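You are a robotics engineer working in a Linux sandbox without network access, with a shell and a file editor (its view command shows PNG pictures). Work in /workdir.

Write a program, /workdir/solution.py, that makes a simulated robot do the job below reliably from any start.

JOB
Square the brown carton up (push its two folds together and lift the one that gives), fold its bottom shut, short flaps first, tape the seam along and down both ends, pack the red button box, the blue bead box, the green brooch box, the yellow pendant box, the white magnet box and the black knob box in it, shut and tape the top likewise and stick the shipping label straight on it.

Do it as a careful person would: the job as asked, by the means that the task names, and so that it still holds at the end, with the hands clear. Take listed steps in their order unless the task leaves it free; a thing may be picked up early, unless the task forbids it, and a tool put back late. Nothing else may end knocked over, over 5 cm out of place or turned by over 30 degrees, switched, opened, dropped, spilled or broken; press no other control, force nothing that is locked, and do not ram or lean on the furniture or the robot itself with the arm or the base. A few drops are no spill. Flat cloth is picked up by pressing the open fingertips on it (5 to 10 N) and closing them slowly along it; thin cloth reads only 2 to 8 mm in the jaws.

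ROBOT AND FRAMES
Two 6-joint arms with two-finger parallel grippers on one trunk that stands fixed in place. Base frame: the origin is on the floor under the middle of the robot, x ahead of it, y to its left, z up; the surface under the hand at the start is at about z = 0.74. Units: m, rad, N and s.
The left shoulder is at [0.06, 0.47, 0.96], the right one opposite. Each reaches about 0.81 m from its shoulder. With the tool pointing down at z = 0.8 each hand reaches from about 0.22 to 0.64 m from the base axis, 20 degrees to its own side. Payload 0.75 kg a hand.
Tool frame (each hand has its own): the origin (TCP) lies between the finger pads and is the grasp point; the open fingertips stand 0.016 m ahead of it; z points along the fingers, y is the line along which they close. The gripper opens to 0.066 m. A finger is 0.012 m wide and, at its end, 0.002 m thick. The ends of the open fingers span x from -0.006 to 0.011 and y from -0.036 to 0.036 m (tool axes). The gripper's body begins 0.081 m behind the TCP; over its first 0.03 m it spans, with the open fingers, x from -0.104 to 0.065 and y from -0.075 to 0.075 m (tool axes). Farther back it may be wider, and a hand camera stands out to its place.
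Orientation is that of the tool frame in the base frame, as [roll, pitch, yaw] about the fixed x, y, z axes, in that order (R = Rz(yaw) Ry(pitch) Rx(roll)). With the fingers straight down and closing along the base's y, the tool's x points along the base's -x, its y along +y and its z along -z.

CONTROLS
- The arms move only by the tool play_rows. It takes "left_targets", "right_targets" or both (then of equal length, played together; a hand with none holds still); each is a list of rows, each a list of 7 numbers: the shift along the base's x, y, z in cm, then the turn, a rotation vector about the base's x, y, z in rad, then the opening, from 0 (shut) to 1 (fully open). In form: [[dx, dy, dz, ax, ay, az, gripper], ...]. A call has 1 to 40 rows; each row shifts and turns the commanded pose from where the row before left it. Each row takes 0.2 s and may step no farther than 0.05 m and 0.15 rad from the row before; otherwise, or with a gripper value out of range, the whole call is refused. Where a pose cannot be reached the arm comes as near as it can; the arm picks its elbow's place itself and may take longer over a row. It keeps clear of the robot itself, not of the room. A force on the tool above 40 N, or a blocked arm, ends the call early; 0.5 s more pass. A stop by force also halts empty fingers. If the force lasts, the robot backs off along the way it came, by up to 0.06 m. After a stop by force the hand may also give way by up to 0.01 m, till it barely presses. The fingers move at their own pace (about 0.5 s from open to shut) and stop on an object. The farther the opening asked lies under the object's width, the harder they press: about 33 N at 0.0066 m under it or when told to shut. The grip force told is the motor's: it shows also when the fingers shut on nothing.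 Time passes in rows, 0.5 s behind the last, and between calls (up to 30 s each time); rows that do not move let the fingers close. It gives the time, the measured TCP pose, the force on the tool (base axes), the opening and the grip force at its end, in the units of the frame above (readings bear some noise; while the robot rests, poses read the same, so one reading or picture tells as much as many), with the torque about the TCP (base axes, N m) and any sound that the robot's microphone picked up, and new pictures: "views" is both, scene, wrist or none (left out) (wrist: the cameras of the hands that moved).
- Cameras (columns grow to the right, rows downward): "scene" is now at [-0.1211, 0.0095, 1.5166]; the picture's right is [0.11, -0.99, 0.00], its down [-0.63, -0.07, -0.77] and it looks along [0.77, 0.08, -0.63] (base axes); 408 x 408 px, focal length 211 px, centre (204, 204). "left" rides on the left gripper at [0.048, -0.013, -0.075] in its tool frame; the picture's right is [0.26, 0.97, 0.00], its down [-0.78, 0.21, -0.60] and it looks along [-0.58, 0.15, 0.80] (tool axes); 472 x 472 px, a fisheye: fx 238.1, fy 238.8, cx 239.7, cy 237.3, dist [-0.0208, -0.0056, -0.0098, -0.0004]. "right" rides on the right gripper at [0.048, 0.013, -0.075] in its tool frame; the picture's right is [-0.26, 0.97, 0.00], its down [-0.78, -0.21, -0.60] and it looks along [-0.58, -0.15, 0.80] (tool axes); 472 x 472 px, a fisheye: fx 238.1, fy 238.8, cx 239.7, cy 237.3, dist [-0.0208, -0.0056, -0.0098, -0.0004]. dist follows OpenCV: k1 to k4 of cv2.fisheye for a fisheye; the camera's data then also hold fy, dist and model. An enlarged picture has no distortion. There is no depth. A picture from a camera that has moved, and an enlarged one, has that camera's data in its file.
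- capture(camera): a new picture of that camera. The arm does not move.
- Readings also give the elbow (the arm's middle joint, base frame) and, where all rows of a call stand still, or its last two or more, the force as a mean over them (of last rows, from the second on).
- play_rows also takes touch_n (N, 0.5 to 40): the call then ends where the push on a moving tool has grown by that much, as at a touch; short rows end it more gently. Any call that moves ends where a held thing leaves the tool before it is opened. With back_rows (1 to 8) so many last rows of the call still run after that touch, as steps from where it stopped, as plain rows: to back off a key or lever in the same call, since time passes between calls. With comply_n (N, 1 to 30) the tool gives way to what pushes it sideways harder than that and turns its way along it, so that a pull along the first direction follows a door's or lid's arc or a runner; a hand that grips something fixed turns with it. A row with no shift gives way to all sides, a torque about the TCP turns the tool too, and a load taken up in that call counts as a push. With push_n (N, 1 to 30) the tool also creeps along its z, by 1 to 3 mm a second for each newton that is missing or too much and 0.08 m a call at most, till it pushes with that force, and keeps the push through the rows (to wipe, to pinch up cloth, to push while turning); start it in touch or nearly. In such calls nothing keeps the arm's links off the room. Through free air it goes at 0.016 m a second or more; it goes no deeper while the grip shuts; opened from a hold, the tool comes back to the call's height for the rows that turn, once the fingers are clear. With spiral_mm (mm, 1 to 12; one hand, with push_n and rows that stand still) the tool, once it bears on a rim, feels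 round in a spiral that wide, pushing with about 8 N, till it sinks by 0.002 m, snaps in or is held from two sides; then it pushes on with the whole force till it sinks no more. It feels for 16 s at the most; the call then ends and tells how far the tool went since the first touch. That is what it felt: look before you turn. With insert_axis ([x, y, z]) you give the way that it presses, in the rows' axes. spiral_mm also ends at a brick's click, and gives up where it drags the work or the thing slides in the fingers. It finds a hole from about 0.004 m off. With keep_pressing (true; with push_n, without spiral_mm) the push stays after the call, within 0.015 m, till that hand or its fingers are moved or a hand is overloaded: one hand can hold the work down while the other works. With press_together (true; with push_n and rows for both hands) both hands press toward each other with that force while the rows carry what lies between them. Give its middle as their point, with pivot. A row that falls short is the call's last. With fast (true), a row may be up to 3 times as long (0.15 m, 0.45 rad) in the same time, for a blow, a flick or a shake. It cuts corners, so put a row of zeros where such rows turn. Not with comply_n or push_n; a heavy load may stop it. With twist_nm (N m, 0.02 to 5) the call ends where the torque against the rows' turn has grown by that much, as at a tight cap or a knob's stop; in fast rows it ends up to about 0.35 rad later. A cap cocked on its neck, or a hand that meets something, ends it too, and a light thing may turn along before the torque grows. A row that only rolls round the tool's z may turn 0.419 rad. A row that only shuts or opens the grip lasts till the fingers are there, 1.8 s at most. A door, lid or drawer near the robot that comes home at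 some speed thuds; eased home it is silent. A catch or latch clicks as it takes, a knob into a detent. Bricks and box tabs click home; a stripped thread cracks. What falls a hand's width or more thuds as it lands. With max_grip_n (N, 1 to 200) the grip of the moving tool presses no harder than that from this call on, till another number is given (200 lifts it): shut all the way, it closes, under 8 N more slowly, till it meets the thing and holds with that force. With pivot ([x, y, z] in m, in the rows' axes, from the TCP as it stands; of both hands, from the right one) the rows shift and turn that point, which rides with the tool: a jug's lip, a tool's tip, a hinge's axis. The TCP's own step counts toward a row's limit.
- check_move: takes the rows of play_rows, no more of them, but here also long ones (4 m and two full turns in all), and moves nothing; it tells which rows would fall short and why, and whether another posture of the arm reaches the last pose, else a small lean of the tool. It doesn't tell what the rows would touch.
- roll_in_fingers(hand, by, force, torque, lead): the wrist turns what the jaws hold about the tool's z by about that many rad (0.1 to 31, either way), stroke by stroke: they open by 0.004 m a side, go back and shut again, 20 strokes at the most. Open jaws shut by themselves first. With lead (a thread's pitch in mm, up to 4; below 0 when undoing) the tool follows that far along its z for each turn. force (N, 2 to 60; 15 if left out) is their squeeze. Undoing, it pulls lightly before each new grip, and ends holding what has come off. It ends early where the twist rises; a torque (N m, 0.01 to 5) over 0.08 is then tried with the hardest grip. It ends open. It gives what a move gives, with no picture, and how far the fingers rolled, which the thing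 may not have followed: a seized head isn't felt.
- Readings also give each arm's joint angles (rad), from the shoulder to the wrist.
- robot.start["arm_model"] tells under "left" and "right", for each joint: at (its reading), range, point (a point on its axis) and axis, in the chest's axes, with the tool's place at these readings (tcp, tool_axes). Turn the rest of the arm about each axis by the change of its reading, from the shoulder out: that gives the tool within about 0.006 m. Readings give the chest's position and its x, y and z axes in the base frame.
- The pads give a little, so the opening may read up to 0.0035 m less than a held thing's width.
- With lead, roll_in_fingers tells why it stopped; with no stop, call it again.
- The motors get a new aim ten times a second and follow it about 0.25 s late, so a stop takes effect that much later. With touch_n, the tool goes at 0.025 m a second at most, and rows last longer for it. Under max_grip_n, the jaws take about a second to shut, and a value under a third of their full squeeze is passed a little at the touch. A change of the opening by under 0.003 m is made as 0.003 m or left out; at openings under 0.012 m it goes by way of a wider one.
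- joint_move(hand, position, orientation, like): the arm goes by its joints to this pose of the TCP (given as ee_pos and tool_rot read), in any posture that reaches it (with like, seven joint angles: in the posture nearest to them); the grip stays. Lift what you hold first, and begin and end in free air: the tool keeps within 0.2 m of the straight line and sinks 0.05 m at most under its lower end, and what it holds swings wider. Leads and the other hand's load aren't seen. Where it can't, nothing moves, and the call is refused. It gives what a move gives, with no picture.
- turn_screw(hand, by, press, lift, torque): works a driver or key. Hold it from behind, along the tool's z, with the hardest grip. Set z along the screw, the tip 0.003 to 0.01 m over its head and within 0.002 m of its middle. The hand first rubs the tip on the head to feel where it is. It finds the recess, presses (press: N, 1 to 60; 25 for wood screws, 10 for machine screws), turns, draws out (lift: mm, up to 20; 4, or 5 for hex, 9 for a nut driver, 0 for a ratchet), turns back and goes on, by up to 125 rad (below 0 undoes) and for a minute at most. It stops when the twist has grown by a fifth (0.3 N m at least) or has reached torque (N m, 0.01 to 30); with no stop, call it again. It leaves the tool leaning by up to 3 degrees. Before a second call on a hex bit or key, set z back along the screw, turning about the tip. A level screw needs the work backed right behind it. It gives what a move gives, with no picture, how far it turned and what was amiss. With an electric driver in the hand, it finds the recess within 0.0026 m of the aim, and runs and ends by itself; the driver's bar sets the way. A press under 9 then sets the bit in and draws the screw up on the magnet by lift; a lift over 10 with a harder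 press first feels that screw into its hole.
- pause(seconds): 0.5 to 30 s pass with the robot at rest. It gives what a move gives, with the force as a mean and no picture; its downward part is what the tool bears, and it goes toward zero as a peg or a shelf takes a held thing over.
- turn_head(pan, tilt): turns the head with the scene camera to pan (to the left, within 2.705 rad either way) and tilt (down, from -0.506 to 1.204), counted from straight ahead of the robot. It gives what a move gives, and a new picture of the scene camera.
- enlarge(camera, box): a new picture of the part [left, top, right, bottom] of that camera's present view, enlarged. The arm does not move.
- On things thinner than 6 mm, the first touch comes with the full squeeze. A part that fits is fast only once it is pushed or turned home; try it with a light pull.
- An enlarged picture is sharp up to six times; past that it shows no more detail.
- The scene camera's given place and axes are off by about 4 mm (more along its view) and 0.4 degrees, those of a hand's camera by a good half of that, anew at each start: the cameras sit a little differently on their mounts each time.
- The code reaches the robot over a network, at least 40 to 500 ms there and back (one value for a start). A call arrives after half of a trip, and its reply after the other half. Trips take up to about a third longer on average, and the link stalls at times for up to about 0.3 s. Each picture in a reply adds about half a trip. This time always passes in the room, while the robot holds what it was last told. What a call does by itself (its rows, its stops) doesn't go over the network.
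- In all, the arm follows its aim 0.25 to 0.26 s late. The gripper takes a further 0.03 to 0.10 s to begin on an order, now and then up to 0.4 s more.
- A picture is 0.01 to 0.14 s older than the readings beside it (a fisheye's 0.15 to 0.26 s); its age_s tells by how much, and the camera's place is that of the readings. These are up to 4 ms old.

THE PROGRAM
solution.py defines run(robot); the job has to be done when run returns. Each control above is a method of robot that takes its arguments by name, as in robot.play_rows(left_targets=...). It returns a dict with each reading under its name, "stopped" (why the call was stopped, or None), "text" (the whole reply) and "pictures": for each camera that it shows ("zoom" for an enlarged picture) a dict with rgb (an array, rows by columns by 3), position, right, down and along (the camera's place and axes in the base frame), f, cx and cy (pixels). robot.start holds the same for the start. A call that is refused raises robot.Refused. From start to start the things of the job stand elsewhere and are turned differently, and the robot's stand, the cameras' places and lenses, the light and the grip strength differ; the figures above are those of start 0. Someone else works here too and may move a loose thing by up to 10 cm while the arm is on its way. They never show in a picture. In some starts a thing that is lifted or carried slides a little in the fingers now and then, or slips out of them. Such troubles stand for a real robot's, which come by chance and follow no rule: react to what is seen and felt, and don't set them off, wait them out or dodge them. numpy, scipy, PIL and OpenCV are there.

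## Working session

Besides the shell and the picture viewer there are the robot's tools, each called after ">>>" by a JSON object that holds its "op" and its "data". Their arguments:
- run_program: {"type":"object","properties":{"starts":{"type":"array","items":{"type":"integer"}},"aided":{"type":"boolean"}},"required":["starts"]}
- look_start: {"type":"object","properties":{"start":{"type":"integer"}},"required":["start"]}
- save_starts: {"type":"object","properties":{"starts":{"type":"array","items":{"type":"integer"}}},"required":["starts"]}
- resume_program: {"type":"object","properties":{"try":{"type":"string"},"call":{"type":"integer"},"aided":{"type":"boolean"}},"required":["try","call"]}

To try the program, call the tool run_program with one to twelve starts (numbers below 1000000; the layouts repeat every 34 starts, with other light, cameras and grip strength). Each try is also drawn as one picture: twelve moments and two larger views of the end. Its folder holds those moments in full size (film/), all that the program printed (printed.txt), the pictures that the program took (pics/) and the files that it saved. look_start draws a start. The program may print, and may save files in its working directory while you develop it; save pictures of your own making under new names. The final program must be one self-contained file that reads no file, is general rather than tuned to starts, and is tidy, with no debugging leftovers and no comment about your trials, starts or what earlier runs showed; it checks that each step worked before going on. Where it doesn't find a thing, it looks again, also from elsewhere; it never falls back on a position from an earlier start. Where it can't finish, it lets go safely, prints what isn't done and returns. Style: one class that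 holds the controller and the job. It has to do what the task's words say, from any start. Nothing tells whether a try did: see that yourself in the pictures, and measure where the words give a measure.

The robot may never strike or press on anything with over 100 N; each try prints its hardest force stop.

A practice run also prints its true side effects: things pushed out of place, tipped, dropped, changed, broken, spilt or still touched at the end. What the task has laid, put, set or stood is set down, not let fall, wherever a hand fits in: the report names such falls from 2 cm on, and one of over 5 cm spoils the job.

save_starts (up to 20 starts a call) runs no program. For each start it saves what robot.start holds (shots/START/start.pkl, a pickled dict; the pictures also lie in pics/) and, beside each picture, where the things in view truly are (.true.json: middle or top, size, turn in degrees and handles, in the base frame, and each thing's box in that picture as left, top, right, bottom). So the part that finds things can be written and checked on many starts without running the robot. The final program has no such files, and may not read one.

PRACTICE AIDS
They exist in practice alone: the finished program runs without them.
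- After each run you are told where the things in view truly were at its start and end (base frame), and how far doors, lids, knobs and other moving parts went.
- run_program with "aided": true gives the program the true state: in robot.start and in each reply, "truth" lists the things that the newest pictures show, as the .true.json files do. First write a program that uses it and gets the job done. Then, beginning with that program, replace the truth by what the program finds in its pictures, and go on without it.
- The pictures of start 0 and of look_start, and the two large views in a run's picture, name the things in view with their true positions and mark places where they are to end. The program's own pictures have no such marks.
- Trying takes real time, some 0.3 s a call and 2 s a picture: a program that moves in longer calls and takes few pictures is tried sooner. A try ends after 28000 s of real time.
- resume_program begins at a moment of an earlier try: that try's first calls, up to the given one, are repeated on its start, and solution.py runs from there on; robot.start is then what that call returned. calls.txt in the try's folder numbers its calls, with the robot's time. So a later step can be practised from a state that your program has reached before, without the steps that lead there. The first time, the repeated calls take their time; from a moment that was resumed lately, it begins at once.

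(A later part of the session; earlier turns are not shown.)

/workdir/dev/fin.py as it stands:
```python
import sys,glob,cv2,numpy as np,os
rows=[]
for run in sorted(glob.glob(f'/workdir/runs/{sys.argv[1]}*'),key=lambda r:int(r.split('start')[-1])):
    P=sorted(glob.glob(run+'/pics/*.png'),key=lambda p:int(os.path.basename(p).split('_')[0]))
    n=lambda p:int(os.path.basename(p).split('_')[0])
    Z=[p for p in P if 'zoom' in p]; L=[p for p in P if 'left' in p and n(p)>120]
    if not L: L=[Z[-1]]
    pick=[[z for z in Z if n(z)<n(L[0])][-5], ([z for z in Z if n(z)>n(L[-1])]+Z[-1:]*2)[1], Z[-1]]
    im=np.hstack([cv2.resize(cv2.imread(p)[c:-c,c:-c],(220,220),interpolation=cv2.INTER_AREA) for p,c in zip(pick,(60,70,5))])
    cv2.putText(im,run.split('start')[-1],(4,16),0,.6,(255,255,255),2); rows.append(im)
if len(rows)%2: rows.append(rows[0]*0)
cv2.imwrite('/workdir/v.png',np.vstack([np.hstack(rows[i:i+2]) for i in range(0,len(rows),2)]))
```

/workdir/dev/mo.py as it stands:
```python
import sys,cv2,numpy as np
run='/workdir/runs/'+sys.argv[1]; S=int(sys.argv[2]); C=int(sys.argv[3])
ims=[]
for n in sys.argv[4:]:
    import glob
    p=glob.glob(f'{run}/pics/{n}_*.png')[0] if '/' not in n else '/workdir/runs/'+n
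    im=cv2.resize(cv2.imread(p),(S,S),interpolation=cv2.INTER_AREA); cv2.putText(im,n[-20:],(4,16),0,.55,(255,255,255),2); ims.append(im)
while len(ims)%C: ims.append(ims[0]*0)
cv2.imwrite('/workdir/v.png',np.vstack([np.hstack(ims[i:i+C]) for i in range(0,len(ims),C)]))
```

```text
truly, at the start (base frame, m): brown carton middle [0.381, 0.035, 0.742], turned -79.0 degrees; red button box middle [0.33, 0.325, 0.769], turned -87.0 degrees; brown carton inside top [0.34, 0.027, 0.818], turned -79.0 degrees; blue bead box middle [0.329, 0.231, 0.769], turned -94.0 degrees; green brooch box middle [0.42, 0.325, 0.769], turned -89.0 degrees; yellow pendant box middle [0.419, 0.231, 0.769], turned -87.0 degrees; white magnet box middle [0.51, 0.325, 0.769], turned -94.0 degrees; black knob box middle [0.509, 0.231, 0.769], turned -89.0 degrees; shipping label middle [0.449, -0.467, 0.827], turned -92.0 degrees; brown carton left wall middle [0.376, 0.065, 0.748], turned to 2.0 degrees (shut 90.0, open 0.0); brown carton left bottom flap middle [0.295, 0.049, 0.748], turned to 0.0 degrees (shut 90.0, open 0.0); brown carton front bottom flap middle [0.297, 0.019, 0.742], turned to 0.0 degrees (shut 90.0, open 0.0); brown carton back wall middle [0.41, -0.112, 0.751], turned to 178.0 degrees (shut 90.0, open 0.0); brown carton left top flap middle [0.457, 0.081, 0.748], turned to 0.0 degrees (shut 90.0, open 0.0); brown carton back bottom flap middle [0.325, -0.128, 0.751], turned to 0.0 degrees (shut 90.0, open 0.0); brown carton front top flap middle [0.466, 0.052, 0.742], turned to 0.0 degrees (shut 90.0, open 0.0)
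truly, at the end (base frame, m): brown carton middle [0.463, 0.047, 0.79], turned -39.0 degrees; black knob box middle [0.394, -0.045, 0.76], turned -128.0 degrees; shipping label middle [0.4, -0.033, 0.84], turned -127.0 degrees; red tape gun middle [0.46, -0.32, 0.781], turned -2.0 degrees; brown carton back top flap middle [0.394, -0.046, 0.838], turned to 90.3 degrees (shut 90.0, open 0.0); order board middle [0.42, 0.278, 0.746], turned -90.0 degrees; brown carton right top flap middle [0.47, -0.058, 0.834], turned to 89.9 degrees (shut 90.0, open 0.0); brown carton back wall middle [0.37, -0.076, 0.79], turned to 91.7 degrees (shut 90.0, open 0.0); brown carton right wall middle [0.5, -0.082, 0.79], turned to 88.3 degrees (shut 90.0, open 0.0); tape board middle [0.457, -0.396, 0.746], turned -92.0 degrees; brown carton left top flap middle [0.364, 0.029, 0.834], turned to 89.9 degrees (shut 90.0, open 0.0); brown carton front top flap middle [0.439, 0.017, 0.838], turned to 90.2 degrees (shut 90.0, open 0.0); label feeder middle [0.475, -0.468, 0.789], turned -92.0 degrees; brown carton left wall middle [0.333, 0.052, 0.79], turned to 88.3 degrees (shut 90.0, open 0.0); orange t-shirt middle [0.659, 0.521, 0.775], its own corners (two of the hem, then the upper outer ends) [[0.579, 0.526, 0.742], [0.656, 0.545, 0.741], [0.676, 0.422, 0.741], [0.599, 0.593, 0.743]], the middle of its top edge [0.752, 0.469, 0.742], 18% lying open
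truly, parts that move: brown carton left wall turns from 90 (shut) to 0 (open) degrees: 2 at the start, 2 to 135 on the way, 88.3 at the end; brown carton left bottom flap turns from 90 (shut) to 0 (open) degrees: 0 at the start, 0 to 109.7 on the way, 89.7 at the end; brown carton front bottom flap turns from 90 (shut) to 0 (open) degrees: 0 at the start, -0.6 to 90.3 on the way, 90 at the end; brown carton back wall turns from 90 (shut) to 0 (open) degrees: 178 at the start, 45 to 178 on the way, 91.7 at the end; brown carton left top flap turns from 90 (shut) to 0 (open) degrees: 0 at the start, 0 to 109.1 on the way, 89.9 at the end; brown carton back bottom flap turns from 90 (shut) to 0 (open) degrees: 0 at the start, -1.8 to 90.3 on the way, 90 at the end; brown carton front top flap turns from 90 (shut) to 0 (open) degrees: 0 at the start, -67 to 90.3 on the way, 90.2 at the end; brown carton back top flap turns from 90 (shut) to 0 (open) degrees: 0 at the start, -69.7 to 90.3 on the way, 90.3 at the end

start 280: the program ran to its end; ended at 1086 s after 488 calls; force stops 0; side effects: none; picture: runs/115_start280/film.png
truly, at the start (base frame, m): red button box middle [0.402, 0.35, 0.769], turned -89.0 degrees; brown carton inside top [0.449, 0.055, 0.818], turned -116.0 degrees; blue bead box middle [0.399, 0.256, 0.769], turned -96.0 degrees; green brooch box middle [0.492, 0.347, 0.769], turned -91.0 degrees; yellow pendant box middle [0.489, 0.253, 0.769], turned -89.0 degrees; white magnet box middle [0.581, 0.345, 0.769], turned -96.0 degrees; black knob box middle [0.579, 0.251, 0.769], turned -91.0 degrees; shipping label middle [0.5, -0.457, 0.827], turned -90.0 degrees; brown carton back bottom flap middle [0.343, -0.06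, 0.751], turned to 0.0 degrees (shut 90.0, open 0.0); order board middle [0.49, 0.3, 0.746], turned -92.0 degrees; brown carton back wall middle [0.42, -0.098, 0.751], turned to 178.0 degrees (shut 90.0, open 0.0); brown carton front bottom flap middle [0.41, 0.075, 0.742], turned to 0.0 degrees (shut 90.0, open 0.0); brown carton left bottom flap middle [0.426, 0.1, 0.748], turned to 0.0 degrees (shut 90.0, open 0.0); brown carton left wall middle [0.5, 0.063, 0.748], turned to 2.0 degrees (shut 90.0, open 0.0); brown carton back top flap middle [0.498, -0.136, 0.751], turned to 0.0 degrees (shut 90.0, open 0.0); brown carton front top flap middle [0.564, -0.002, 0.742], turned to 0.0 degrees (shut 90.0, open 0.0)
truly, at the end (base frame, m): brown carton middle [0.466, 0.047, 0.79], turned -40.0 degrees; white magnet box middle [0.451, -0.086, 0.764], turned -130.0 degrees; black knob box middle [0.397, -0.042, 0.76], turned -129.0 degrees; shipping label middle [0.401, -0.038, 0.84], turned -130.0 degrees; brown carton back top flap middle [0.395, -0.045, 0.838], turned to 90.3 degrees (shut 90.0, open 0.0); brown carton right top flap middle [0.471, -0.058, 0.834], turned to 90.0 degrees (shut 90.0, open 0.0); brown carton back wall middle [0.371, -0.074, 0.79], turned to 91.6 degrees (shut 90.0, open 0.0); red tape gun middle [0.507, -0.311, 0.781], turned 0.0 degrees; order board middle [0.49, 0.3, 0.746], turned -92.0 degrees; brown carton right wall middle [0.5, -0.082, 0.79], turned to 88.4 degrees (shut 90.0, open 0.0); brown carton left top flap middle [0.366, 0.031, 0.834], turned to 90.0 degrees (shut 90.0, open 0.0); brown carton front top flap middle [0.442, 0.017, 0.838], turned to 90.2 degrees (shut 90.0, open 0.0); brown carton left wall middle [0.336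, 0.054, 0.79], turned to 88.4 degrees (shut 90.0, open 0.0); tape board middle [0.505, -0.385, 0.746], turned -90.0 degrees; label feeder middle [0.526, -0.457, 0.789], turned -90.0 degrees
truly, parts that move: brown carton back bottom flap turns from 90 (shut) to 0 (open) degrees: 0 at the start, -1.7 to 90.3 on the way, 90 at the end; brown carton back wall turns from 90 (shut) to 0 (open) degrees: 178 at the start, 45 to 178 on the way, 91.6 at the end; brown carton front bottom flap turns from 90 (shut) to 0 (open) degrees: 0 at the start, -0.4 to 90.3 on the way, 90 at the end; brown carton left bottom flap turns from 90 (shut) to 0 (open) degrees: 0 at the start, 0 to 107.9 on the way, 89.7 at the end; brown carton left wall turns from 90 (shut) to 0 (open) degrees: 2 at the start, 2 to 135 on the way, 88.4 at the end; brown carton back top flap turns from 90 (shut) to 0 (open) degrees: 0 at the start, -72.5 to 90.3 on the way, 90.3 at the end; brown carton front top flap turns from 90 (shut) to 0 (open) degrees: 0 at the start, -70.9 to 90.3 on the way, 90.2 at the end; brown carton left top flap turns from 90 (shut) to 0 (open) degrees: 0 at the start, 0 to 105.6 on the way, 90 at the end

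start 281: the program ran to its end; ended at 1123 s after 543 calls; force stops 0; side effects: none; picture: runs/115_start281/film.png
truly, at the start (base frame, m): brown carton middle [0.385, 0.045, 0.742], turned -77.0 degrees; red button box middle [0.345, 0.347, 0.769], turned -87.0 degrees; brown carton inside top [0.344, 0.035, 0.818], turned -77.0 degrees; blue bead box middle [0.345, 0.253, 0.769], turned -94.0 degrees; green brooch box middle [0.435, 0.347, 0.769], turned -89.0 degrees; yellow pendant box middle [0.435, 0.253, 0.769], turned -87.0 degrees; white magnet box middle [0.525, 0.347, 0.769], turned -94.0 degrees; black knob box middle [0.525, 0.253, 0.769], turned -89.0 degrees; shipping label middle [0.431, -0.476, 0.827], turned -89.0 degrees; brown carton left bottom flap middle [0.298, 0.056, 0.748], turned to 0.0 degrees (shut 90.0, open 0.0); brown carton left wall middle [0.378, 0.074, 0.748], turned to 2.0 degrees (shut 90.0, open 0.0); brown carton front bottom flap middle [0.301, 0.026, 0.742], turned to 0.0 degrees (shut 90.0, open 0.0); brown carton back wall middle [0.417, -0.102, 0.751], turned to 178.0 degrees (shut 90.0, open 0.0); brown carton back bottom flap middle [0.333, -0.12, 0.751], turned to 0.0 degrees (shut 90.0, open 0.0); brown carton left top flap middle [0.459, 0.092, 0.748], turned to 0.0 degrees (shut 90.0, open 0.0); brown carton front top flap middle [0.469, 0.063, 0.742], turned to 0.0 degrees (shut 90.0, open 0.0)
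truly, at the end (base frame, m): brown carton middle [0.465, 0.049, 0.79], turned -40.0 degrees; black knob box middle [0.396, -0.036, 0.76], turned -129.0 degrees; shipping label middle [0.401, -0.028, 0.84], turned -129.0 degrees; red tape gun middle [0.433, -0.33, 0.781], turned 1.0 degrees; order board middle [0.435, 0.3, 0.746], turned -90.0 degrees; brown carton back top flap middle [0.392, -0.04, 0.838], turned to 90.3 degrees (shut 90.0, open 0.0); brown carton right top flap middle [0.469, -0.054, 0.834], turned to 89.9 degrees (shut 90.0, open 0.0); brown carton back wall middle [0.368, -0.07, 0.79], turned to 90.6 degrees (shut 90.0, open 0.0); brown carton right wall middle [0.499, -0.078, 0.79], turned to 89.4 degrees (shut 90.0, open 0.0); brown carton left top flap middle [0.364, 0.034, 0.834], turned to 89.9 degrees (shut 90.0, open 0.0); tape board middle [0.434, -0.404, 0.746], turned -89.0 degrees; brown carton left wall middle [0.334, 0.058, 0.79], turned to 89.4 degrees (shut 90.0, open 0.0); brown carton front top flap middle [0.441, 0.02, 0.838], turned to 90.2 degrees (shut 90.0, open 0.0); label feeder middle [0.457, -0.476, 0.789], turned -89.0 degrees; orange t-shirt middle [0.659, 0.521, 0.775], its own corners (two of the hem, then the upper outer ends) [[0.579, 0.526, 0.742], [0.656, 0.545, 0.741], [0.676, 0.421, 0.741], [0.599, 0.593, 0.743]], the middle of its top edge [0.752, 0.469, 0.742], 18% lying open
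truly, parts that move: brown carton left bottom flap turns from 90 (shut) to 0 (open) degrees: 0 at the start, 0 to 109.7 on the way, 89.7 at the end; brown carton left wall turns from 90 (shut) to 0 (open) degrees: 2 at the start, 2 to 135 on the way, 89.4 at the end; brown carton front bottom flap turns from 90 (shut) to 0 (open) degrees: 0 at the start, 0 to 90.3 on the way, 90 at the end; brown carton back wall turns from 90 (shut) to 0 (open) degrees: 178 at the start, 45 to 178 on the way, 90.6 at the end; brown carton back bottom flap turns from 90 (shut) to 0 (open) degrees: 0 at the start, -1.6 to 90.3 on the way, 90 at the end; brown carton left top flap turns from 90 (shut) to 0 (open) degrees: 0 at the start, 0 to 107.2 on the way, 89.9 at the end; brown carton front top flap turns from 90 (shut) to 0 (open) degrees: 0 at the start, -68.9 to 90.3 on the way, 90.2 at the end; brown carton back top flap turns from 90 (shut) to 0 (open) degrees: 0 at the start, -68.8 to 90.3 on the way, 90.3 at the end
```

```bash
cd /workdir && for d in runs/115_start*; do echo "$d: $(wc -c < $d/printed.txt) $(cat $d/printed.txt | head -3)"; done; python3 dev/fin.py 115 && cp v.png v_fin.png; python3 dev/tails.py 115 && cp v.png v_tails.png; cat dev/tails.py
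```

```text
runs/115_start270: 0 
runs/115_start271: 0 
runs/115_start272: 0 
runs/115_start273: 0 
runs/115_start274: 0 
runs/115_start275: 0 
runs/115_start276: 0 
runs/115_start277: 0 
runs/115_start278: 0 
runs/115_start279: 0 
runs/115_start280: 0 
runs/115_start281: 0 
# the check picture after each strip, for every try of the runs named
import sys,glob,cv2,numpy as np,os,json
ims=[]
n=lambda p:int(os.path.basename(p).split('_')[0])
for pat in sys.argv[1:]:
  for run in sorted(glob.glob(f'/workdir/runs/{pat}*'),key=lambda r:int(r.split('start')[-1])):
    P=sorted(glob.glob(run+'/pics/*.png'),key=n)
    for i,p in enumerate(P[:-3]):
        if n(p)>100 and 'right' in p and 'zoom' in P[i+1] and n(P[i+1])==n(p)+1 and 'zoom' in P[i+3] and n(P[i+3])==n(P[i+2])+1:
            im=cv2.imread(P[i+3]); h=len(im)
            im=cv2.resize(im[int(.42*h):,int(.05*h):int(.63*h)],(160,160),interpolation=cv2.INTER_AREA)
            im=(255*(im/255)**.7).astype(np.uint8)
            cv2.putText(im,run.split('start')[-1]+':'+str(n(P[i+3])),(2,13),0,.45,(255,255,255),2); ims.append(im)
C=8
ims+= [ims[0]*0]*(-len(ims)%C)
cv2.imwrite('/workdir/v.png',np.vstack([np.hstack(ims[i:i+C]) for i in range(0,len(ims),C)]))
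```

View /workdir/v_fin.png

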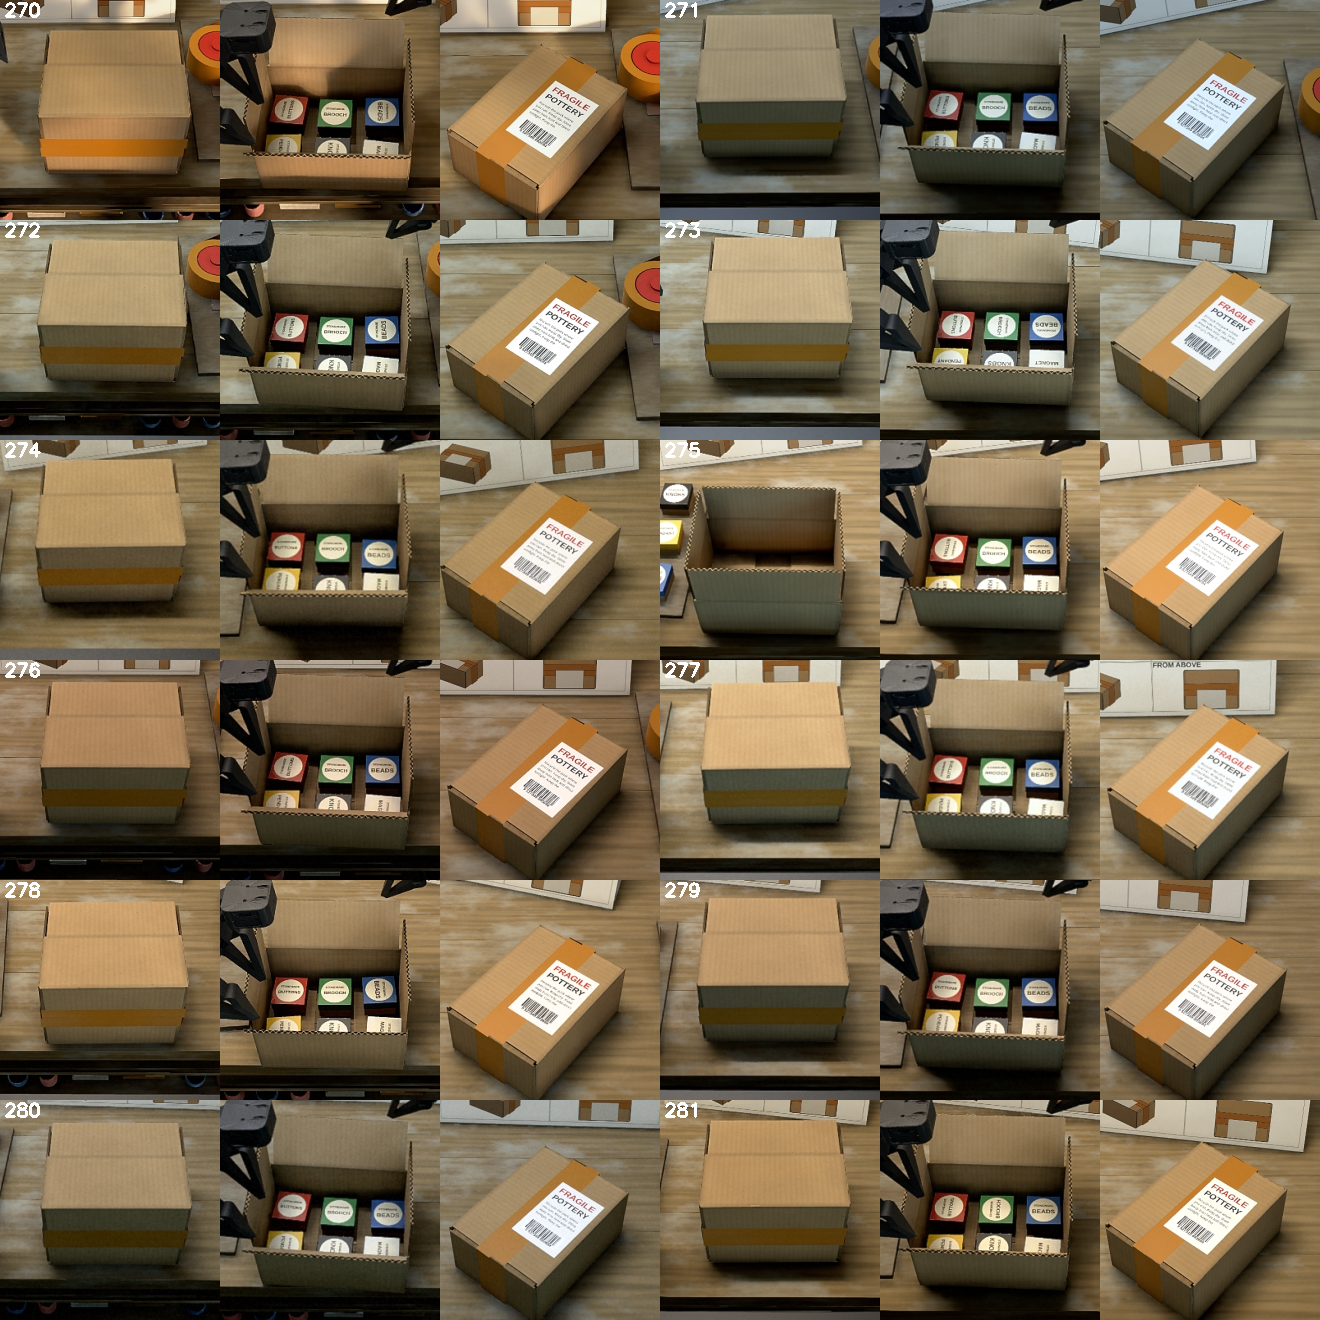

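View /workdir/v_tails.png

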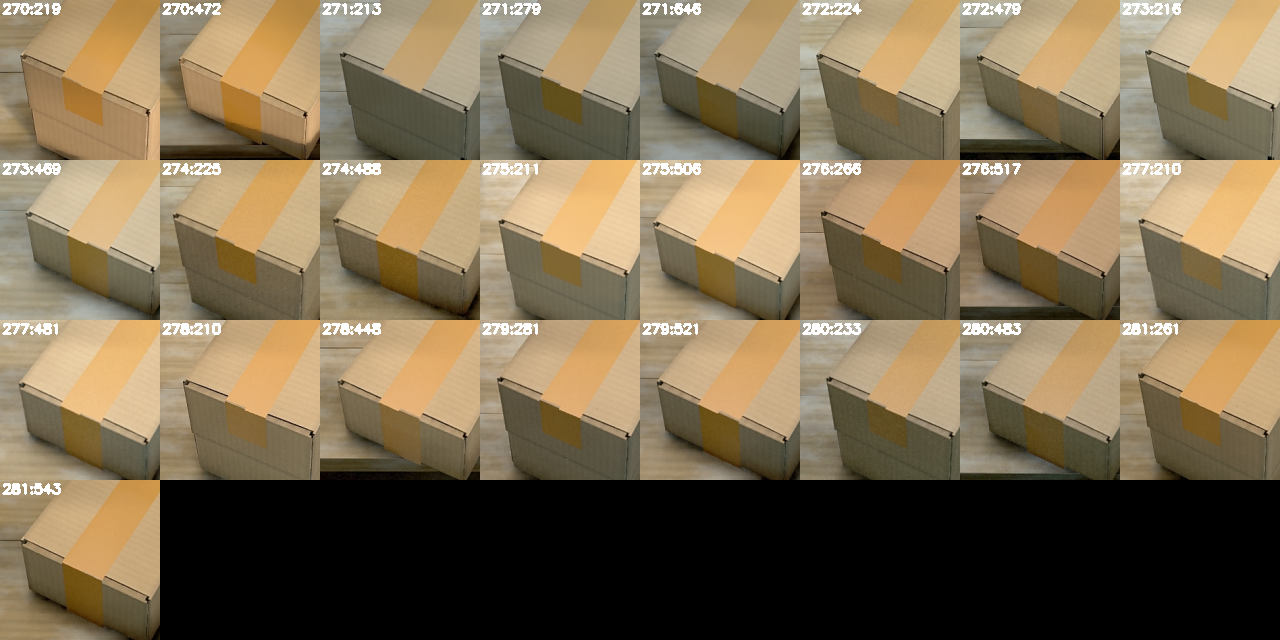

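```bash
cd /workdir && cat dev/allz.py; ls dev | tr '\n' ' '; echo; head -5 runs/115_start271/calls.txt; ls runs/115_start271 runs/115_start271/film; for s in 270 271 272 273 274 275 276 277 278 279 280 281; do echo -n "$s: "; grep -c -i -E "thud|left the tool|leaves|slip" runs/115_start$s/calls.txt; done; sed -n 1640,1800p solution.py
```

```text
import sys,glob,cv2,numpy as np,os
run='/workdir/runs/'+sys.argv[1]; lo=int(sys.argv[2]); hi=int(sys.argv[3]); S=int(sys.argv[4]) if len(sys.argv)>4 else 130
n=lambda p:int(os.path.basename(p).split('_')[0])
P=[p for p in sorted(glob.glob(run+'/pics/*.png'),key=n) if lo<=n(p)<=hi]
C=1320//S
ims=[]
for p in P:
    im=cv2.resize(cv2.imread(p),(S,S),interpolation=cv2.INTER_AREA); cv2.putText(im,str(n(p)),(2,13),0,.45,(255,255,255),2); ims.append(im)
ims+= [ims[0]*0]*(-len(ims)%C)
cv2.imwrite('/workdir/v.png',np.vstack([np.hstack(ims[i:i+C]) for i in range(0,len(ims),C)]))
allz.py body.py cal.py calib.py dims.py dv.py e1.py e10.py e11.py e12.py e13.py e14.py e15.py e16.py e17.py e18.py e19.py e2.py e20.py e21.py e22.py e23.py e24.py e25.py e26.py e27.py e28.py e29.py e3.py e30.py e31.py e32.py e33.py e34.py e35.py e4.py e5.py e6.py e7.py e8.py e9.py ev.py ev2.py fg.py fg2.py fg3.py fg4.py fg5.py fg6.py fin.py fitcal.py fold.py fr.py fr2.py gv.py k2.py k3.py k4.py k5.py keys.py kin.py lb.py lg.py lib.py mkposes.py mo.py mock.py mock2.py p1.py p10.py p11.py p12.py p13.py p14.py p15.py p16.py p17.py p18.py p19.py p2.py p20.py p21.py p22.py p23.py p24.py p25.py p26.py p27.py p28.py p29.py p3.py p30.py p4.py p5.py p6.py p7.py p8.py p9.py poses.py q1.py rect.py selposes.py sq.py sub.py t1.py t10.py t11.py t12.py t13.py t14.py t2.py t3.py t4.py t5.py t6.py t7.py t8.py t9.py tails.py tcal.py tcal2.py tl.py tl2.py tp.py tps.py tw.py vis.py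 wrap.py x1.py x10.npy x10.py x14.npy x16.npy x2.npy x2.py x3.py x4.npy x4.py x5.py x6.py x7.py x8.py x9.py 
1 5.2 s play_rows
2 6.6 s turn_head
3 7.0 s enlarge
4 7.4 s enlarge
5 7.8 s enlarge
runs/115_start271:
calls.txt
film
film.png
pics
printed.txt
solution.py

runs/115_start271/film:
00_0s.png
01_32s.png
02_99s.png
03_165s.png
04_236s.png
05_330s.png
06_412s.png
07_586s.png
08_803s.png
09_994s.png
10_1167s.png
11_1345s.png
270: 0
271: 0
272: 0
273: 0
274: 0
275: 0
276: 0
277: 0
278: 0
279: 0
280: 0
281: 0
                self.travel(left=finger(0.08))
                self.push(left=finger(-further), step=0.008, hold=1)
                self.move(left=finger(0.08))
                self.travel(right=self.gun_swing()[1])
        raise RuntimeError('the tape gun sits askew in the hand')

    def gun_swing(self):
        """Waypoints on which the gun turns between lying level and hanging nose down."""
        y = min(self.gun_home.centre[1], self.spot[1] - 0.25)
        return (vec(0.46, y, 1.0), aim(45, 45, -80), 0), (vec(0.48, y + 0.05, 1.12), aim(55, 65), 0)

    def note_held_gun(self, held):
        arm, self.held_gun = self.arms[RIGHT], held
        arm.laden, arm.load = bool(held), gun_blocks(held.origin, held.axes) if held else []

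    def return_gun(self):
        def home(lift):
            return self.holding_gun(self.gun_home.centre + lift * UP, axes_of(self.gun_home) @ rot_y(-3))

        self.travel(right=[*self.gun_swing()[::-1], home(0.09), home(0.02)])
        self.push(right=home(0.002))
        self.gun, self.gun_home = self.gun_home, None
        self.note_held_gun(None)
        self.withdraw(RIGHT, 0.7, 0.045)
        self.move(right=(self.arms[RIGHT].position + 0.06 * UP, None, None))

    def roller_at(self, along, height, tilt, aside=0.0, twist=0.0):
        """Waypoint that puts the gun's roller over the seam, with the nose down and tilted back.

        A twist tilts the hand farther than the gun, which presses the roller on. Tilted far back,
        the gun tends to slew in the jaws under that push, so its nose is aimed a little the other way."""
        u, v = level_axes(self.carton.phi)
        nose = -cos(tilt) * UP - sin(tilt) * u
        axes = np.c_[nose, np.cross(-v, nose), -v] @ rot_y(np.interp(tilt, (0, 50), (0, 6)))
        position, tool, _ = self.holding_gun(self.on_top(along, aside, height) - axes @ GUN_ROLLER, axes)
        return position, turned(-np.radians(twist) * v) @ tool, 0

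    def roll(self, *places):
        self.push(right=[self.roller_at(*place) for place in places], step=0.006, turn=0.06)

    def press_on_wall(self, along, height, tilt, twist, give):
        """Twist the roller onto an end wall till the arm gives by so much; returns the twist that this takes."""
        arm, roller = self.arms[RIGHT], self.held_gun.origin + self.held_gun.axes @ GUN_ROLLER
        for _ in range(3):
            self.roll((along, height, tilt, 0, twist))
            position, tool = self.pose(RIGHT)
            lack = give - abs((arm.position - position + (arm.axes - tool) @ roller) @ level_axes(self.carton.phi)[0])
            if lack < 0.001:
                break
            twist += np.sign(along) * min(4, 700 * lack)
        return twist

    def on_top(self, along, aside, height):
        u, v = level_axes(self.carton.phi)
        return self.carton.centre + along * u + aside * v + (RIM[self.carton.stance] + 0.003 + height) * UP

    def hold_top(self, along, aside, heading, lean, opening=1):
        tool = aim(self.carton.phi + heading, lean)
        self.travel(left=tip(self.on_top(along, aside, 0.08), tool, opening))
        self.arrive(left=tip(self.on_top(along, aside, 0.06), tool, opening))
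        self.push(left=tip(self.on_top(along, aside, -0.011), tool, opening), step=0.008)

    def let_go_of_top(self):
        self.move(left=[(self.arms[LEFT].position + 0.05 * UP, None, None),
                        tip(self.on_top(0.02, 0.15, 0.09), aim(self.carton.phi + 120, 35), 1)])

    def lay_tape(self):
        """Roll one strip up the far end, along the seam and down the near end, and tear it off.

        The left hand holds the carton down, always out of the gun's way. Tape is heard to rip
        off the roll as it is laid, and to snap where it is cut."""
        self.fetch_gun()
        self.settle_gun()
        self.approach_carton(lambda: (None, self.roller_at(-0.15, 0.03, -8, -0.07)))
        if not self.carton_at(self.spot, TAPING_HEADING, 2):
            raise RuntimeError('the carton has left its place')
        self.find_held_gun()
        self.hold_top(0.07, 0, 180, 30)
        self.carton = changed(self.carton, flaps=[90] * 4)
        # The gun swings in from the wrist; stretched out any farther, the shoulder could not raise it again.
        self.move(right=[self.roller_at(-0.135, -0.02, -1, -0.01), self.roller_at(-0.135, -0.06, -1)], step=0.015)
        self.move(right=self.roller_at(-0.127, -0.049, -2.5), step=0.004)
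        self.heard = ''
        twist = self.press_on_wall(-0.088, -0.045, -8, 0, 0.024)
        # The more twist a weak grip needs, the lower the roller hangs.
        rise = -0.0008 * twist
        self.roll((-0.088, rise - 0.032, -8, 0, twist))
        started, self.heard = 'rip' in self.heard, ''
        self.roll((-0.088, rise - 0.004, -8, 0, twist), (-0.09, 0.022, -8))
        self.move(right=self.roller_at(-0.097, 0.018, -8))
        snug = self.width(RIGHT)
        self.roll((-0.097, -0.018, -10, -0.005), (-0.01, -0.018, -12, -0.005))
        # Pressed down, the gun twists and prises the jaws apart, and its roller runs ahead by as much.
        end = 0.093 - 9 * np.clip(self.width(RIGHT) - snug, 0, 0.003)
        self.let_go_of_top()
        self.hold_top(-0.055, 0.057, 102, 47, 0)
        self.roll((0.05, -0.018, -12, -0.005), (end, -0.018, -5, -0.005))
        self.move(right=[self.roller_at(end, 0.018, -5)] + [self.roller_at(0.105, 0.018, t) for t in (15, 35, 59)])
        self.let_go_of_top()
        with suppress(RuntimeError):
            self.find_held_gun()
        self.find_carton()
        self.hold_top(-0.03, 0.01, 120, 35)
        self.arrive(right=[self.roller_at(0.128, 0.015, 59), self.roller_at(0.128, -0.024, 59)], step=0.008)
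        twist = self.press_on_wall(0.109, -0.032, 57, 10, 0.016)
        self.roll((0.109, -0.04, 57, 0, twist))
        whole = 'snap' not in self.heard
        self.roll((0.109, -0.056, 57, 0, twist))
        self.move(right=[self.roller_at(*place) for place in (
            (0.116, -0.054, 57), (0.133, -0.048, 56, -0.03), (0.145, -0.035, 52, -0.09), (0.135, 0.04, 30, -0.13),
            (0.05, 0.1, 0, -0.15))], step=0.015)
        self.let_go_of_top()
        self.travel(right=self.gun_swing()[1])
        self.find_carton()
        if not (started and whole and self.tape_is_on()):
            raise RuntimeError('the tape does not cover the seam and both ends')

    # ------------------------------------------------------------ turning the carton over

    def roll_over(self, spot, depth, height, overhang, hold_at, **outcome):
        """Lift the carton by its end walls and tip it a quarter turn toward the robot, onto a spot.

        Depth and height include the open flaps, which put its middle `overhang` behind that of the walls.
        The hands turn only till the carton tips on by itself."""
        def fingers(angle, off, lift=0.0):
            t = min(1, angle / 50)
            facing = rot_z((self.carton.phi - 90) * (1 - t))
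            start = self.carton.centre + overhang * level_axes(self.carton.phi)[1]
            behind = t * (depth * cos(max(angle, 50)) + height * (1 - sin(max(angle, 50)))) / 2
            middle = (start + t * (spot - start)
                      + vec(behind, 0, TABLE + (depth * sin(angle) + height * cos(angle)) / 2 + lift))
            return [tip(middle + facing @ rot_y(-angle) @ vec(hold_at[0], s * (0.11 + off), hold_at[1]),
                        facing @ rot_y(45 - min(angle, 55)) @ aim(-90 * s, 35, -90 * s), 0) for s in (1, -1)]

        self.approach_carton(lambda: fingers(0, 0.05, 0.04))
        self.arrive(*fingers(0, 0.02))
        self.push(*fingers(0, -0.008), step=0.008, hold=1)
        try:
            self.push_both([fingers(angle, -0.008, 0.015) for angle in (0, 15, 30, 45, 55)])
            self.push_both([fingers(angle, -0.008, (75 - angle) / 5000) for angle in (60, 70, 80, 90)], step=0.008)
            self.move_both([fingers(90, 0.025), fingers(90, 0.06, 0.06)])
        finally:
            self.carton = changed(self.carton, phi=90, **outcome)
        self.find_carton(slack=0.04, theta_slack=3)

    def lay_on_side(self):
        if self.carton.stance == INVERTED:
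            self.shift_carton(self.spot, 90)
            self.roll_over(self.spot, WIDTH, HEIGHT + FLAP + CARD, 0, (0.03, 0.026),
                           stance=LYING, centre=self.spot - vec(FLAP / 2, 0, 0))

    def set_upright(self):
        if self.carton.stance == LYING:
            self.roll_over(self.packing_spot, HEIGHT + FLAP + CARD, WIDTH, FLAP / 2, (-0.004, 0.045),
                           stance=UPRIGHT, centre=self.packing_spot, theta=180 - self.carton.theta, flaps=[0] * 4)

    # ------------------------------------------------------------ packing

    def spread_flaps(self):
        """Bend the long flaps outward to make room for the hand."""
        def fingers(angle, radius, off=0.0):
```

View /workdir/runs/115_start271/film.png

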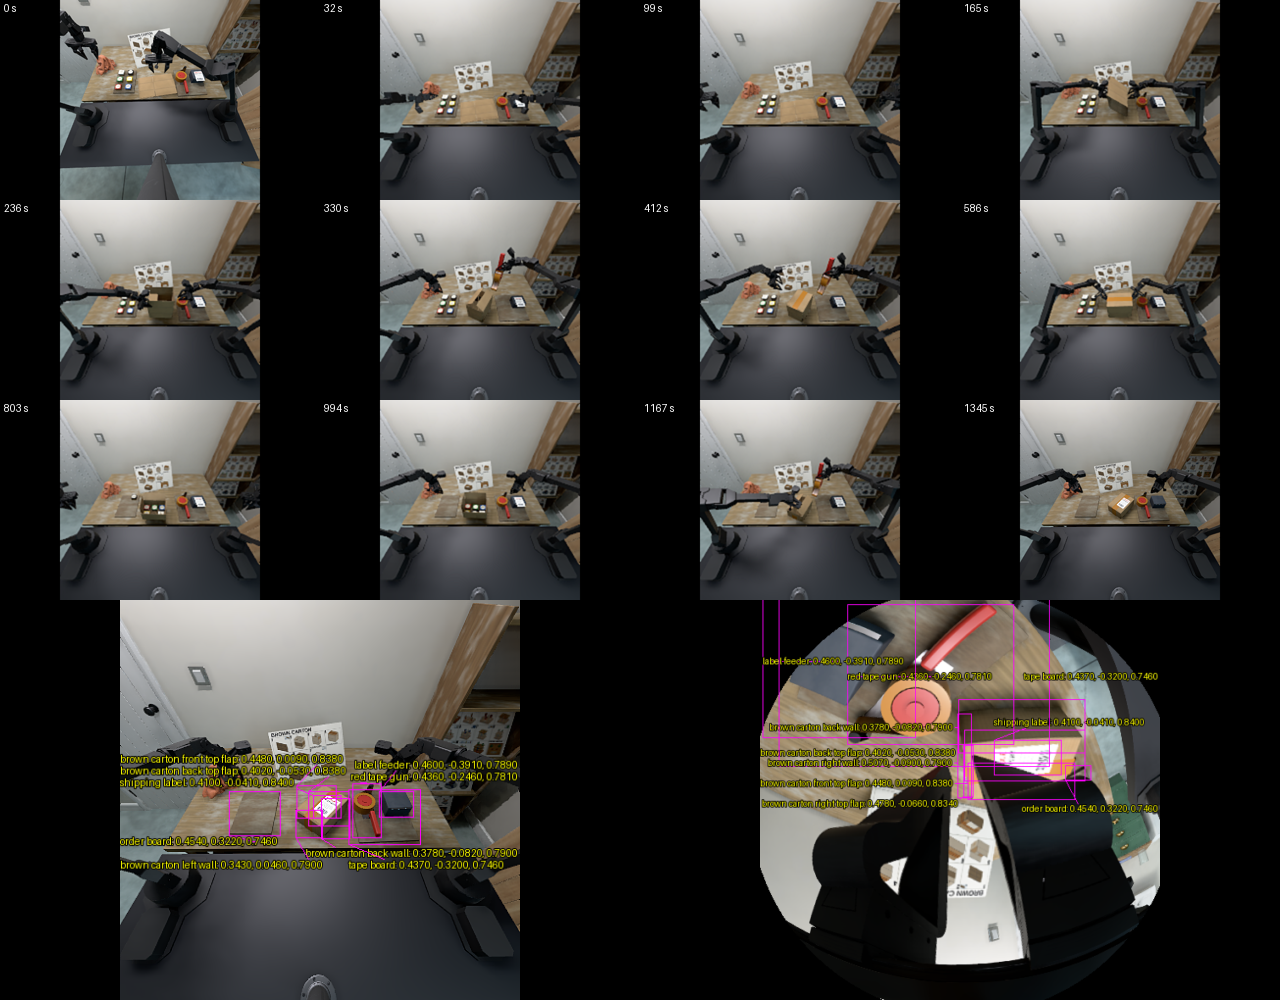

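```bash
cd /workdir && python3 dev/allz.py 115_start271 330 530 132 && cp v.png v_a.png; python3 dev/allz.py 115_start275 205 330 132 && cp v.png v_b.png
```

```text
(no output)
```

View /workdir/v_a.png

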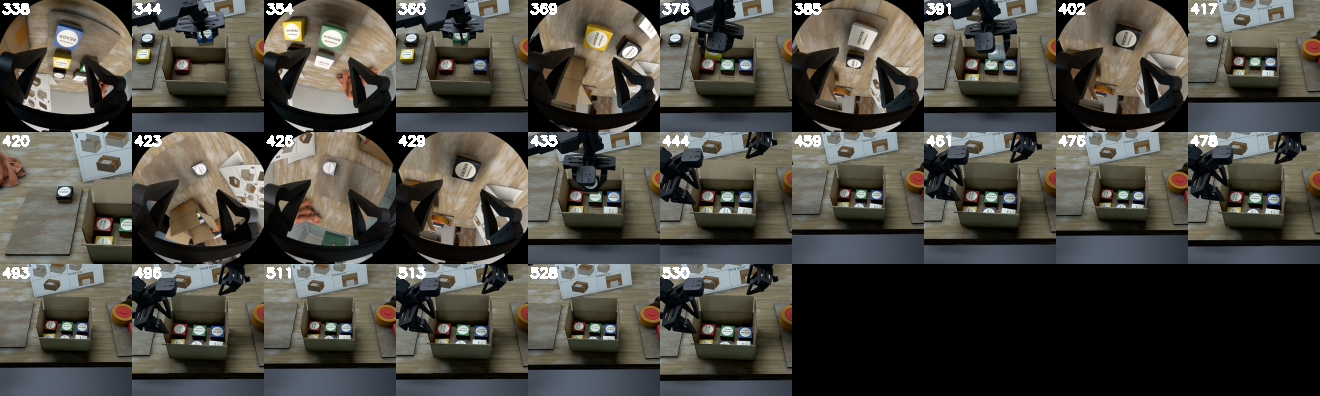

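View /workdir/v_b.png

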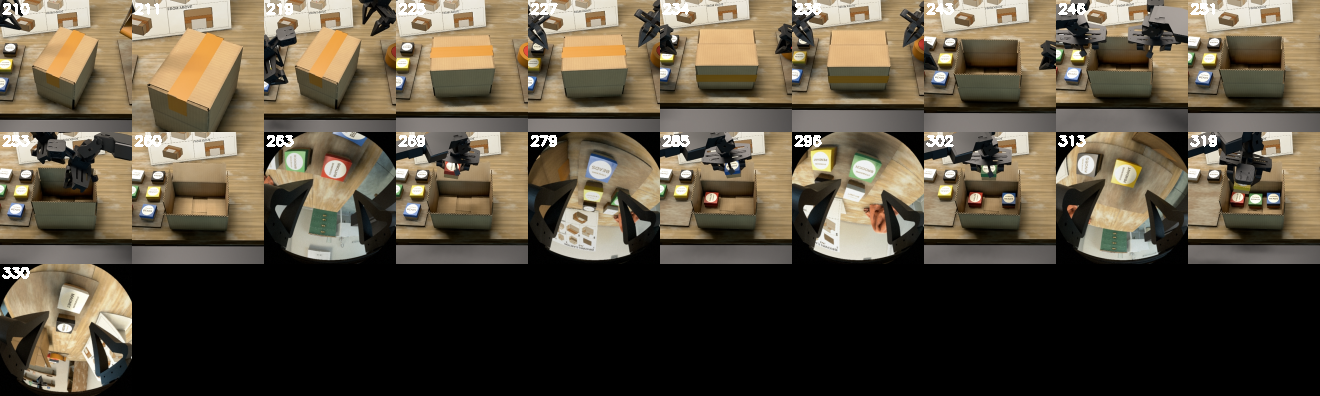

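```bash
cd /workdir && sed -n 398,560p runs/115_start271/calls.txt | awk '{printf "%s:%s:%s  ", $1,$2,$4} END{print ""}'; grep -n "def shift_carton" -A48 solution.py; python3 dev/mo.py 115_start271 320 4 402 417 420 429 444 459 476 493 511 528 ; cp v.png v_a.png; python3 dev/allz.py 115_start271 528 660 132; cp v.png v_b.png
```

```text
398:860.5:enlarge  399:862.2:play_rows  400:863.4:play_rows  401:866.2:play_rows  402:868.0:play_rows  403:869.0:play_rows  404:870.5:play_rows  405:872.5:play_rows  406:873.5:play_rows  407:874.4:play_rows  408:875.8:play_rows  409:877.8:play_rows  410:878.9:play_rows  411:880.8:play_rows  412:883.3:play_rows  413:883.6:enlarge  414:888.9:play_rows  415:889.1:enlarge  416:890.8:play_rows  417:893.2:play_rows  418:895.0:play_rows  419:895.9:play_rows  420:897.5:play_rows  421:899.5:play_rows  422:900.5:play_rows  423:901.5:play_rows  424:903.1:play_rows  425:905.1:play_rows  426:906.0:play_rows  427:908.2:play_rows  428:910.4:play_rows  429:910.7:enlarge  430:915.9:play_rows  431:916.2:enlarge  432:917.8:play_rows  433:919.0:play_rows  434:921.4:play_rows  435:923.1:play_rows  436:924.3:play_rows  437:925.9:play_rows  438:927.9:play_rows  439:928.8:play_rows  440:929.8:play_rows  441:931.4:play_rows  442:933.3:play_rows  443:934.3:play_rows  444:936.3:play_rows  445:938.5:play_rows  446:938.7:enlarge  447:943.8:play_rows  448:944.0:enlarge  449:945.8:play_rows  450:946.9:play_rows  451:949.3:play_rows  452:951.1:play_rows  453:952.0:play_rows  454:953.6:play_rows  455:955.6:play_rows  456:956.5:play_rows  457:957.7:play_rows  458:959.3:play_rows  459:961.2:play_rows  460:962.2:play_rows  461:964.2:play_rows  462:966.6:play_rows  463:966.8:enlarge  464:972.3:play_rows  465:972.6:enlarge  466:974.2:play_rows  467:976.6:play_rows  468:978.4:play_rows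  469:979.5:play_rows  470:981.1:play_rows  471:983.0:play_rows  472:984.0:play_rows  473:985.2:play_rows  474:986.7:play_rows  475:988.7:play_rows  476:989.7:play_rows  477:991.7:play_rows  478:994.1:play_rows  479:994.3:enlarge  480:999.7:play_rows  481:999.9:enlarge  482:1001.6:play_rows  483:1004.0:play_rows  484:1005.7:play_rows  485:1006.7:play_rows  486:1008.5:play_rows  487:1010.4:play_rows  488:1011.5:play_rows  489:1012.5:play_rows  490:1014.0:play_rows  491:1016.0:play_rows  492:1017.0:play_rows  493:1019.0:play_rows  494:1021.5:play_rows  495:1021.7:enlarge  496:1027.3:play_rows  497:1027.5:enlarge  498:1029.2:play_rows  499:1030.4:play_rows  500:1033.2:play_rows  501:1034.9:play_rows  502:1036.7:play_rows  503:1038.3:play_rows  504:1039.8:play_rows  505:1040.1:enlarge  506:1042.6:play_rows  507:1044.0:play_rows  508:1050.2:play_rows  509:1052.3:play_rows  510:1052.6:enlarge  511:1055.7:play_rows  512:1057.9:play_rows  513:1059.8:play_rows  514:1061.8:play_rows  515:1063.4:play_rows  516:1064.8:play_rows  517:1066.3:play_rows  518:1067.7:play_rows  519:1068.9:play_rows  520:1073.1:play_rows  521:1075.8:play_rows  522:1078.4:play_rows  523:1081.4:play_rows  524:1082.5:play_rows  525:1085.7:play_rows  526:1087.7:play_rows  527:1089.2:play_rows  528:1091.0:play_rows  529:1093.4:play_rows  530:1095.6:play_rows  531:1095.8:enlarge  532:1100.0:play_rows  533:1100.2:enlarge  534:1102.0:play_rows  535:1106.6:play_rows  536:1108.4:play_rows  537:1110.7:play_rows  538:1111.0:enlarge  539:1114.5:play_rows  540:1114.7:enlarge  541:1117.3:play_rows  542:1118.5:play_rows  543:1121.7:play_rows  544:1126.8:play_rows  545:1129.8:play_rows  546:1132.2:play_rows  547:1132.5:enlarge  548:1138.1:play_rows  549:1139.3:pause  550:1139.6:capture  551:1141.5:play_rows  552:1143.2:play_rows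  553:1145.0:play_rows  554:1151.2:play_rows  555:1152.4:pause  556:1152.7:capture  557:1158.1:play_rows  558:1158.3:enlarge  559:1160.1:pause  560:1160.4:capture  
1430:    def shift_carton(self, spot, phi, leeway=1):
1431-        """Slide the standing carton to a spot and turn it, as far at a time as the hands reach.
1432-
1433-        They hold two opposite corners, or the short flaps while the top is open."""
1434-        def fingers(t, off, lift=0.0):
1435-            heading = self.carton.phi + t * (phi - self.carton.phi)
1436-            u, v = level_axes(heading)
1437-            middle = (self.carton.centre + t * (spot - self.carton.centre)
1438-                      + (RIM[self.carton.stance] - 0.032 + lift) * UP)
1439-            if top_open:
1440-                return [(middle + s * LENGTH / 2 * u - 0.02 * v + (0.08 + lift) * UP,
1441-                         aim(heading - 90, 20 + 80 * stretch), 0.7 * (off > 0)) for s in (1, -1)]
1442-            corner = (LENGTH / 2 + lift) * u + WIDTH / 2 * diagonal * v + (off - 0.033) * unit(u + diagonal * v)
1443-            return [tip(middle + s * corner,
1444-                        turned(stretch * vec(-s, -1, 0)) @ aim(heading + 90 + 90 * s - 45 * diagonal, 25), 1)
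1445-                    for s in (1, -1)]
1446-
1447-        def within_reach(t):
1448-            return all(self.ease_at(hand, *place[:2]) > least
1449-                       for off, lift, least in ((0, 0, 0.2), (0.035, 0, 0), (0.04, 0.04, 0.2))
1450-                       for hand, place in zip(SIDE, fingers(t, off, lift)))
1451-
1452-        top_open = self.carton.stance == UPRIGHT and max(self.carton.flaps) < 15
1453-        for _ in range(5):
1454-            if self.carton_at(spot, phi, leeway):
1455-                return
1456-            ways = []
1457-            for stretch, diagonal in product((0, 0.25), (1, -1)):
1458-                ways.append((list(takewhile(within_reach, np.linspace(0, 1, 9))), stretch, diagonal))
1459-            way, stretch, diagonal = max(ways, key=lambda entry: len(entry[0]))
1460-            if len(way) < 2:
1461-                break
1462-            self.approach_carton(lambda: fingers(0, 0.04, 0.04))
1463-            self.arrive(*fingers(0, 0.03))
1464-            self.push_both([fingers(t, -0.004) for t in 3 * top_open * [0] + way])
1465-            self.move_both([fingers(way[-1], 0.035), fingers(way[-1], 0.04, 0.04)])
1466-            self.carton = changed(self.carton, centre=self.carton.centre + way[-1] * (spot - self.carton.centre),
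1467-                                  phi=self.carton.phi + way[-1] * (phi - self.carton.phi))
1468-            self.step_aside(LEFT, RIGHT)
1469-            self.find_carton()
1470-        raise RuntimeError('the carton does not go to its place')
1471-
1472-    def shut_end(self):
1473-        """Fold the short flaps in, turn the carton for taping and crease both long flaps down.
1474-
1475-        The far one goes first, so that the hand on it keeps the carton from sliding."""
1476-        def fingers(angle, radius, off=0.0):
1477-            phi = self.carton.phi
1478-            return (tip(self.on_flap(FAR_FLAP, angle, radius, off, 0.005), aim(phi + 135, 47), 0),
```

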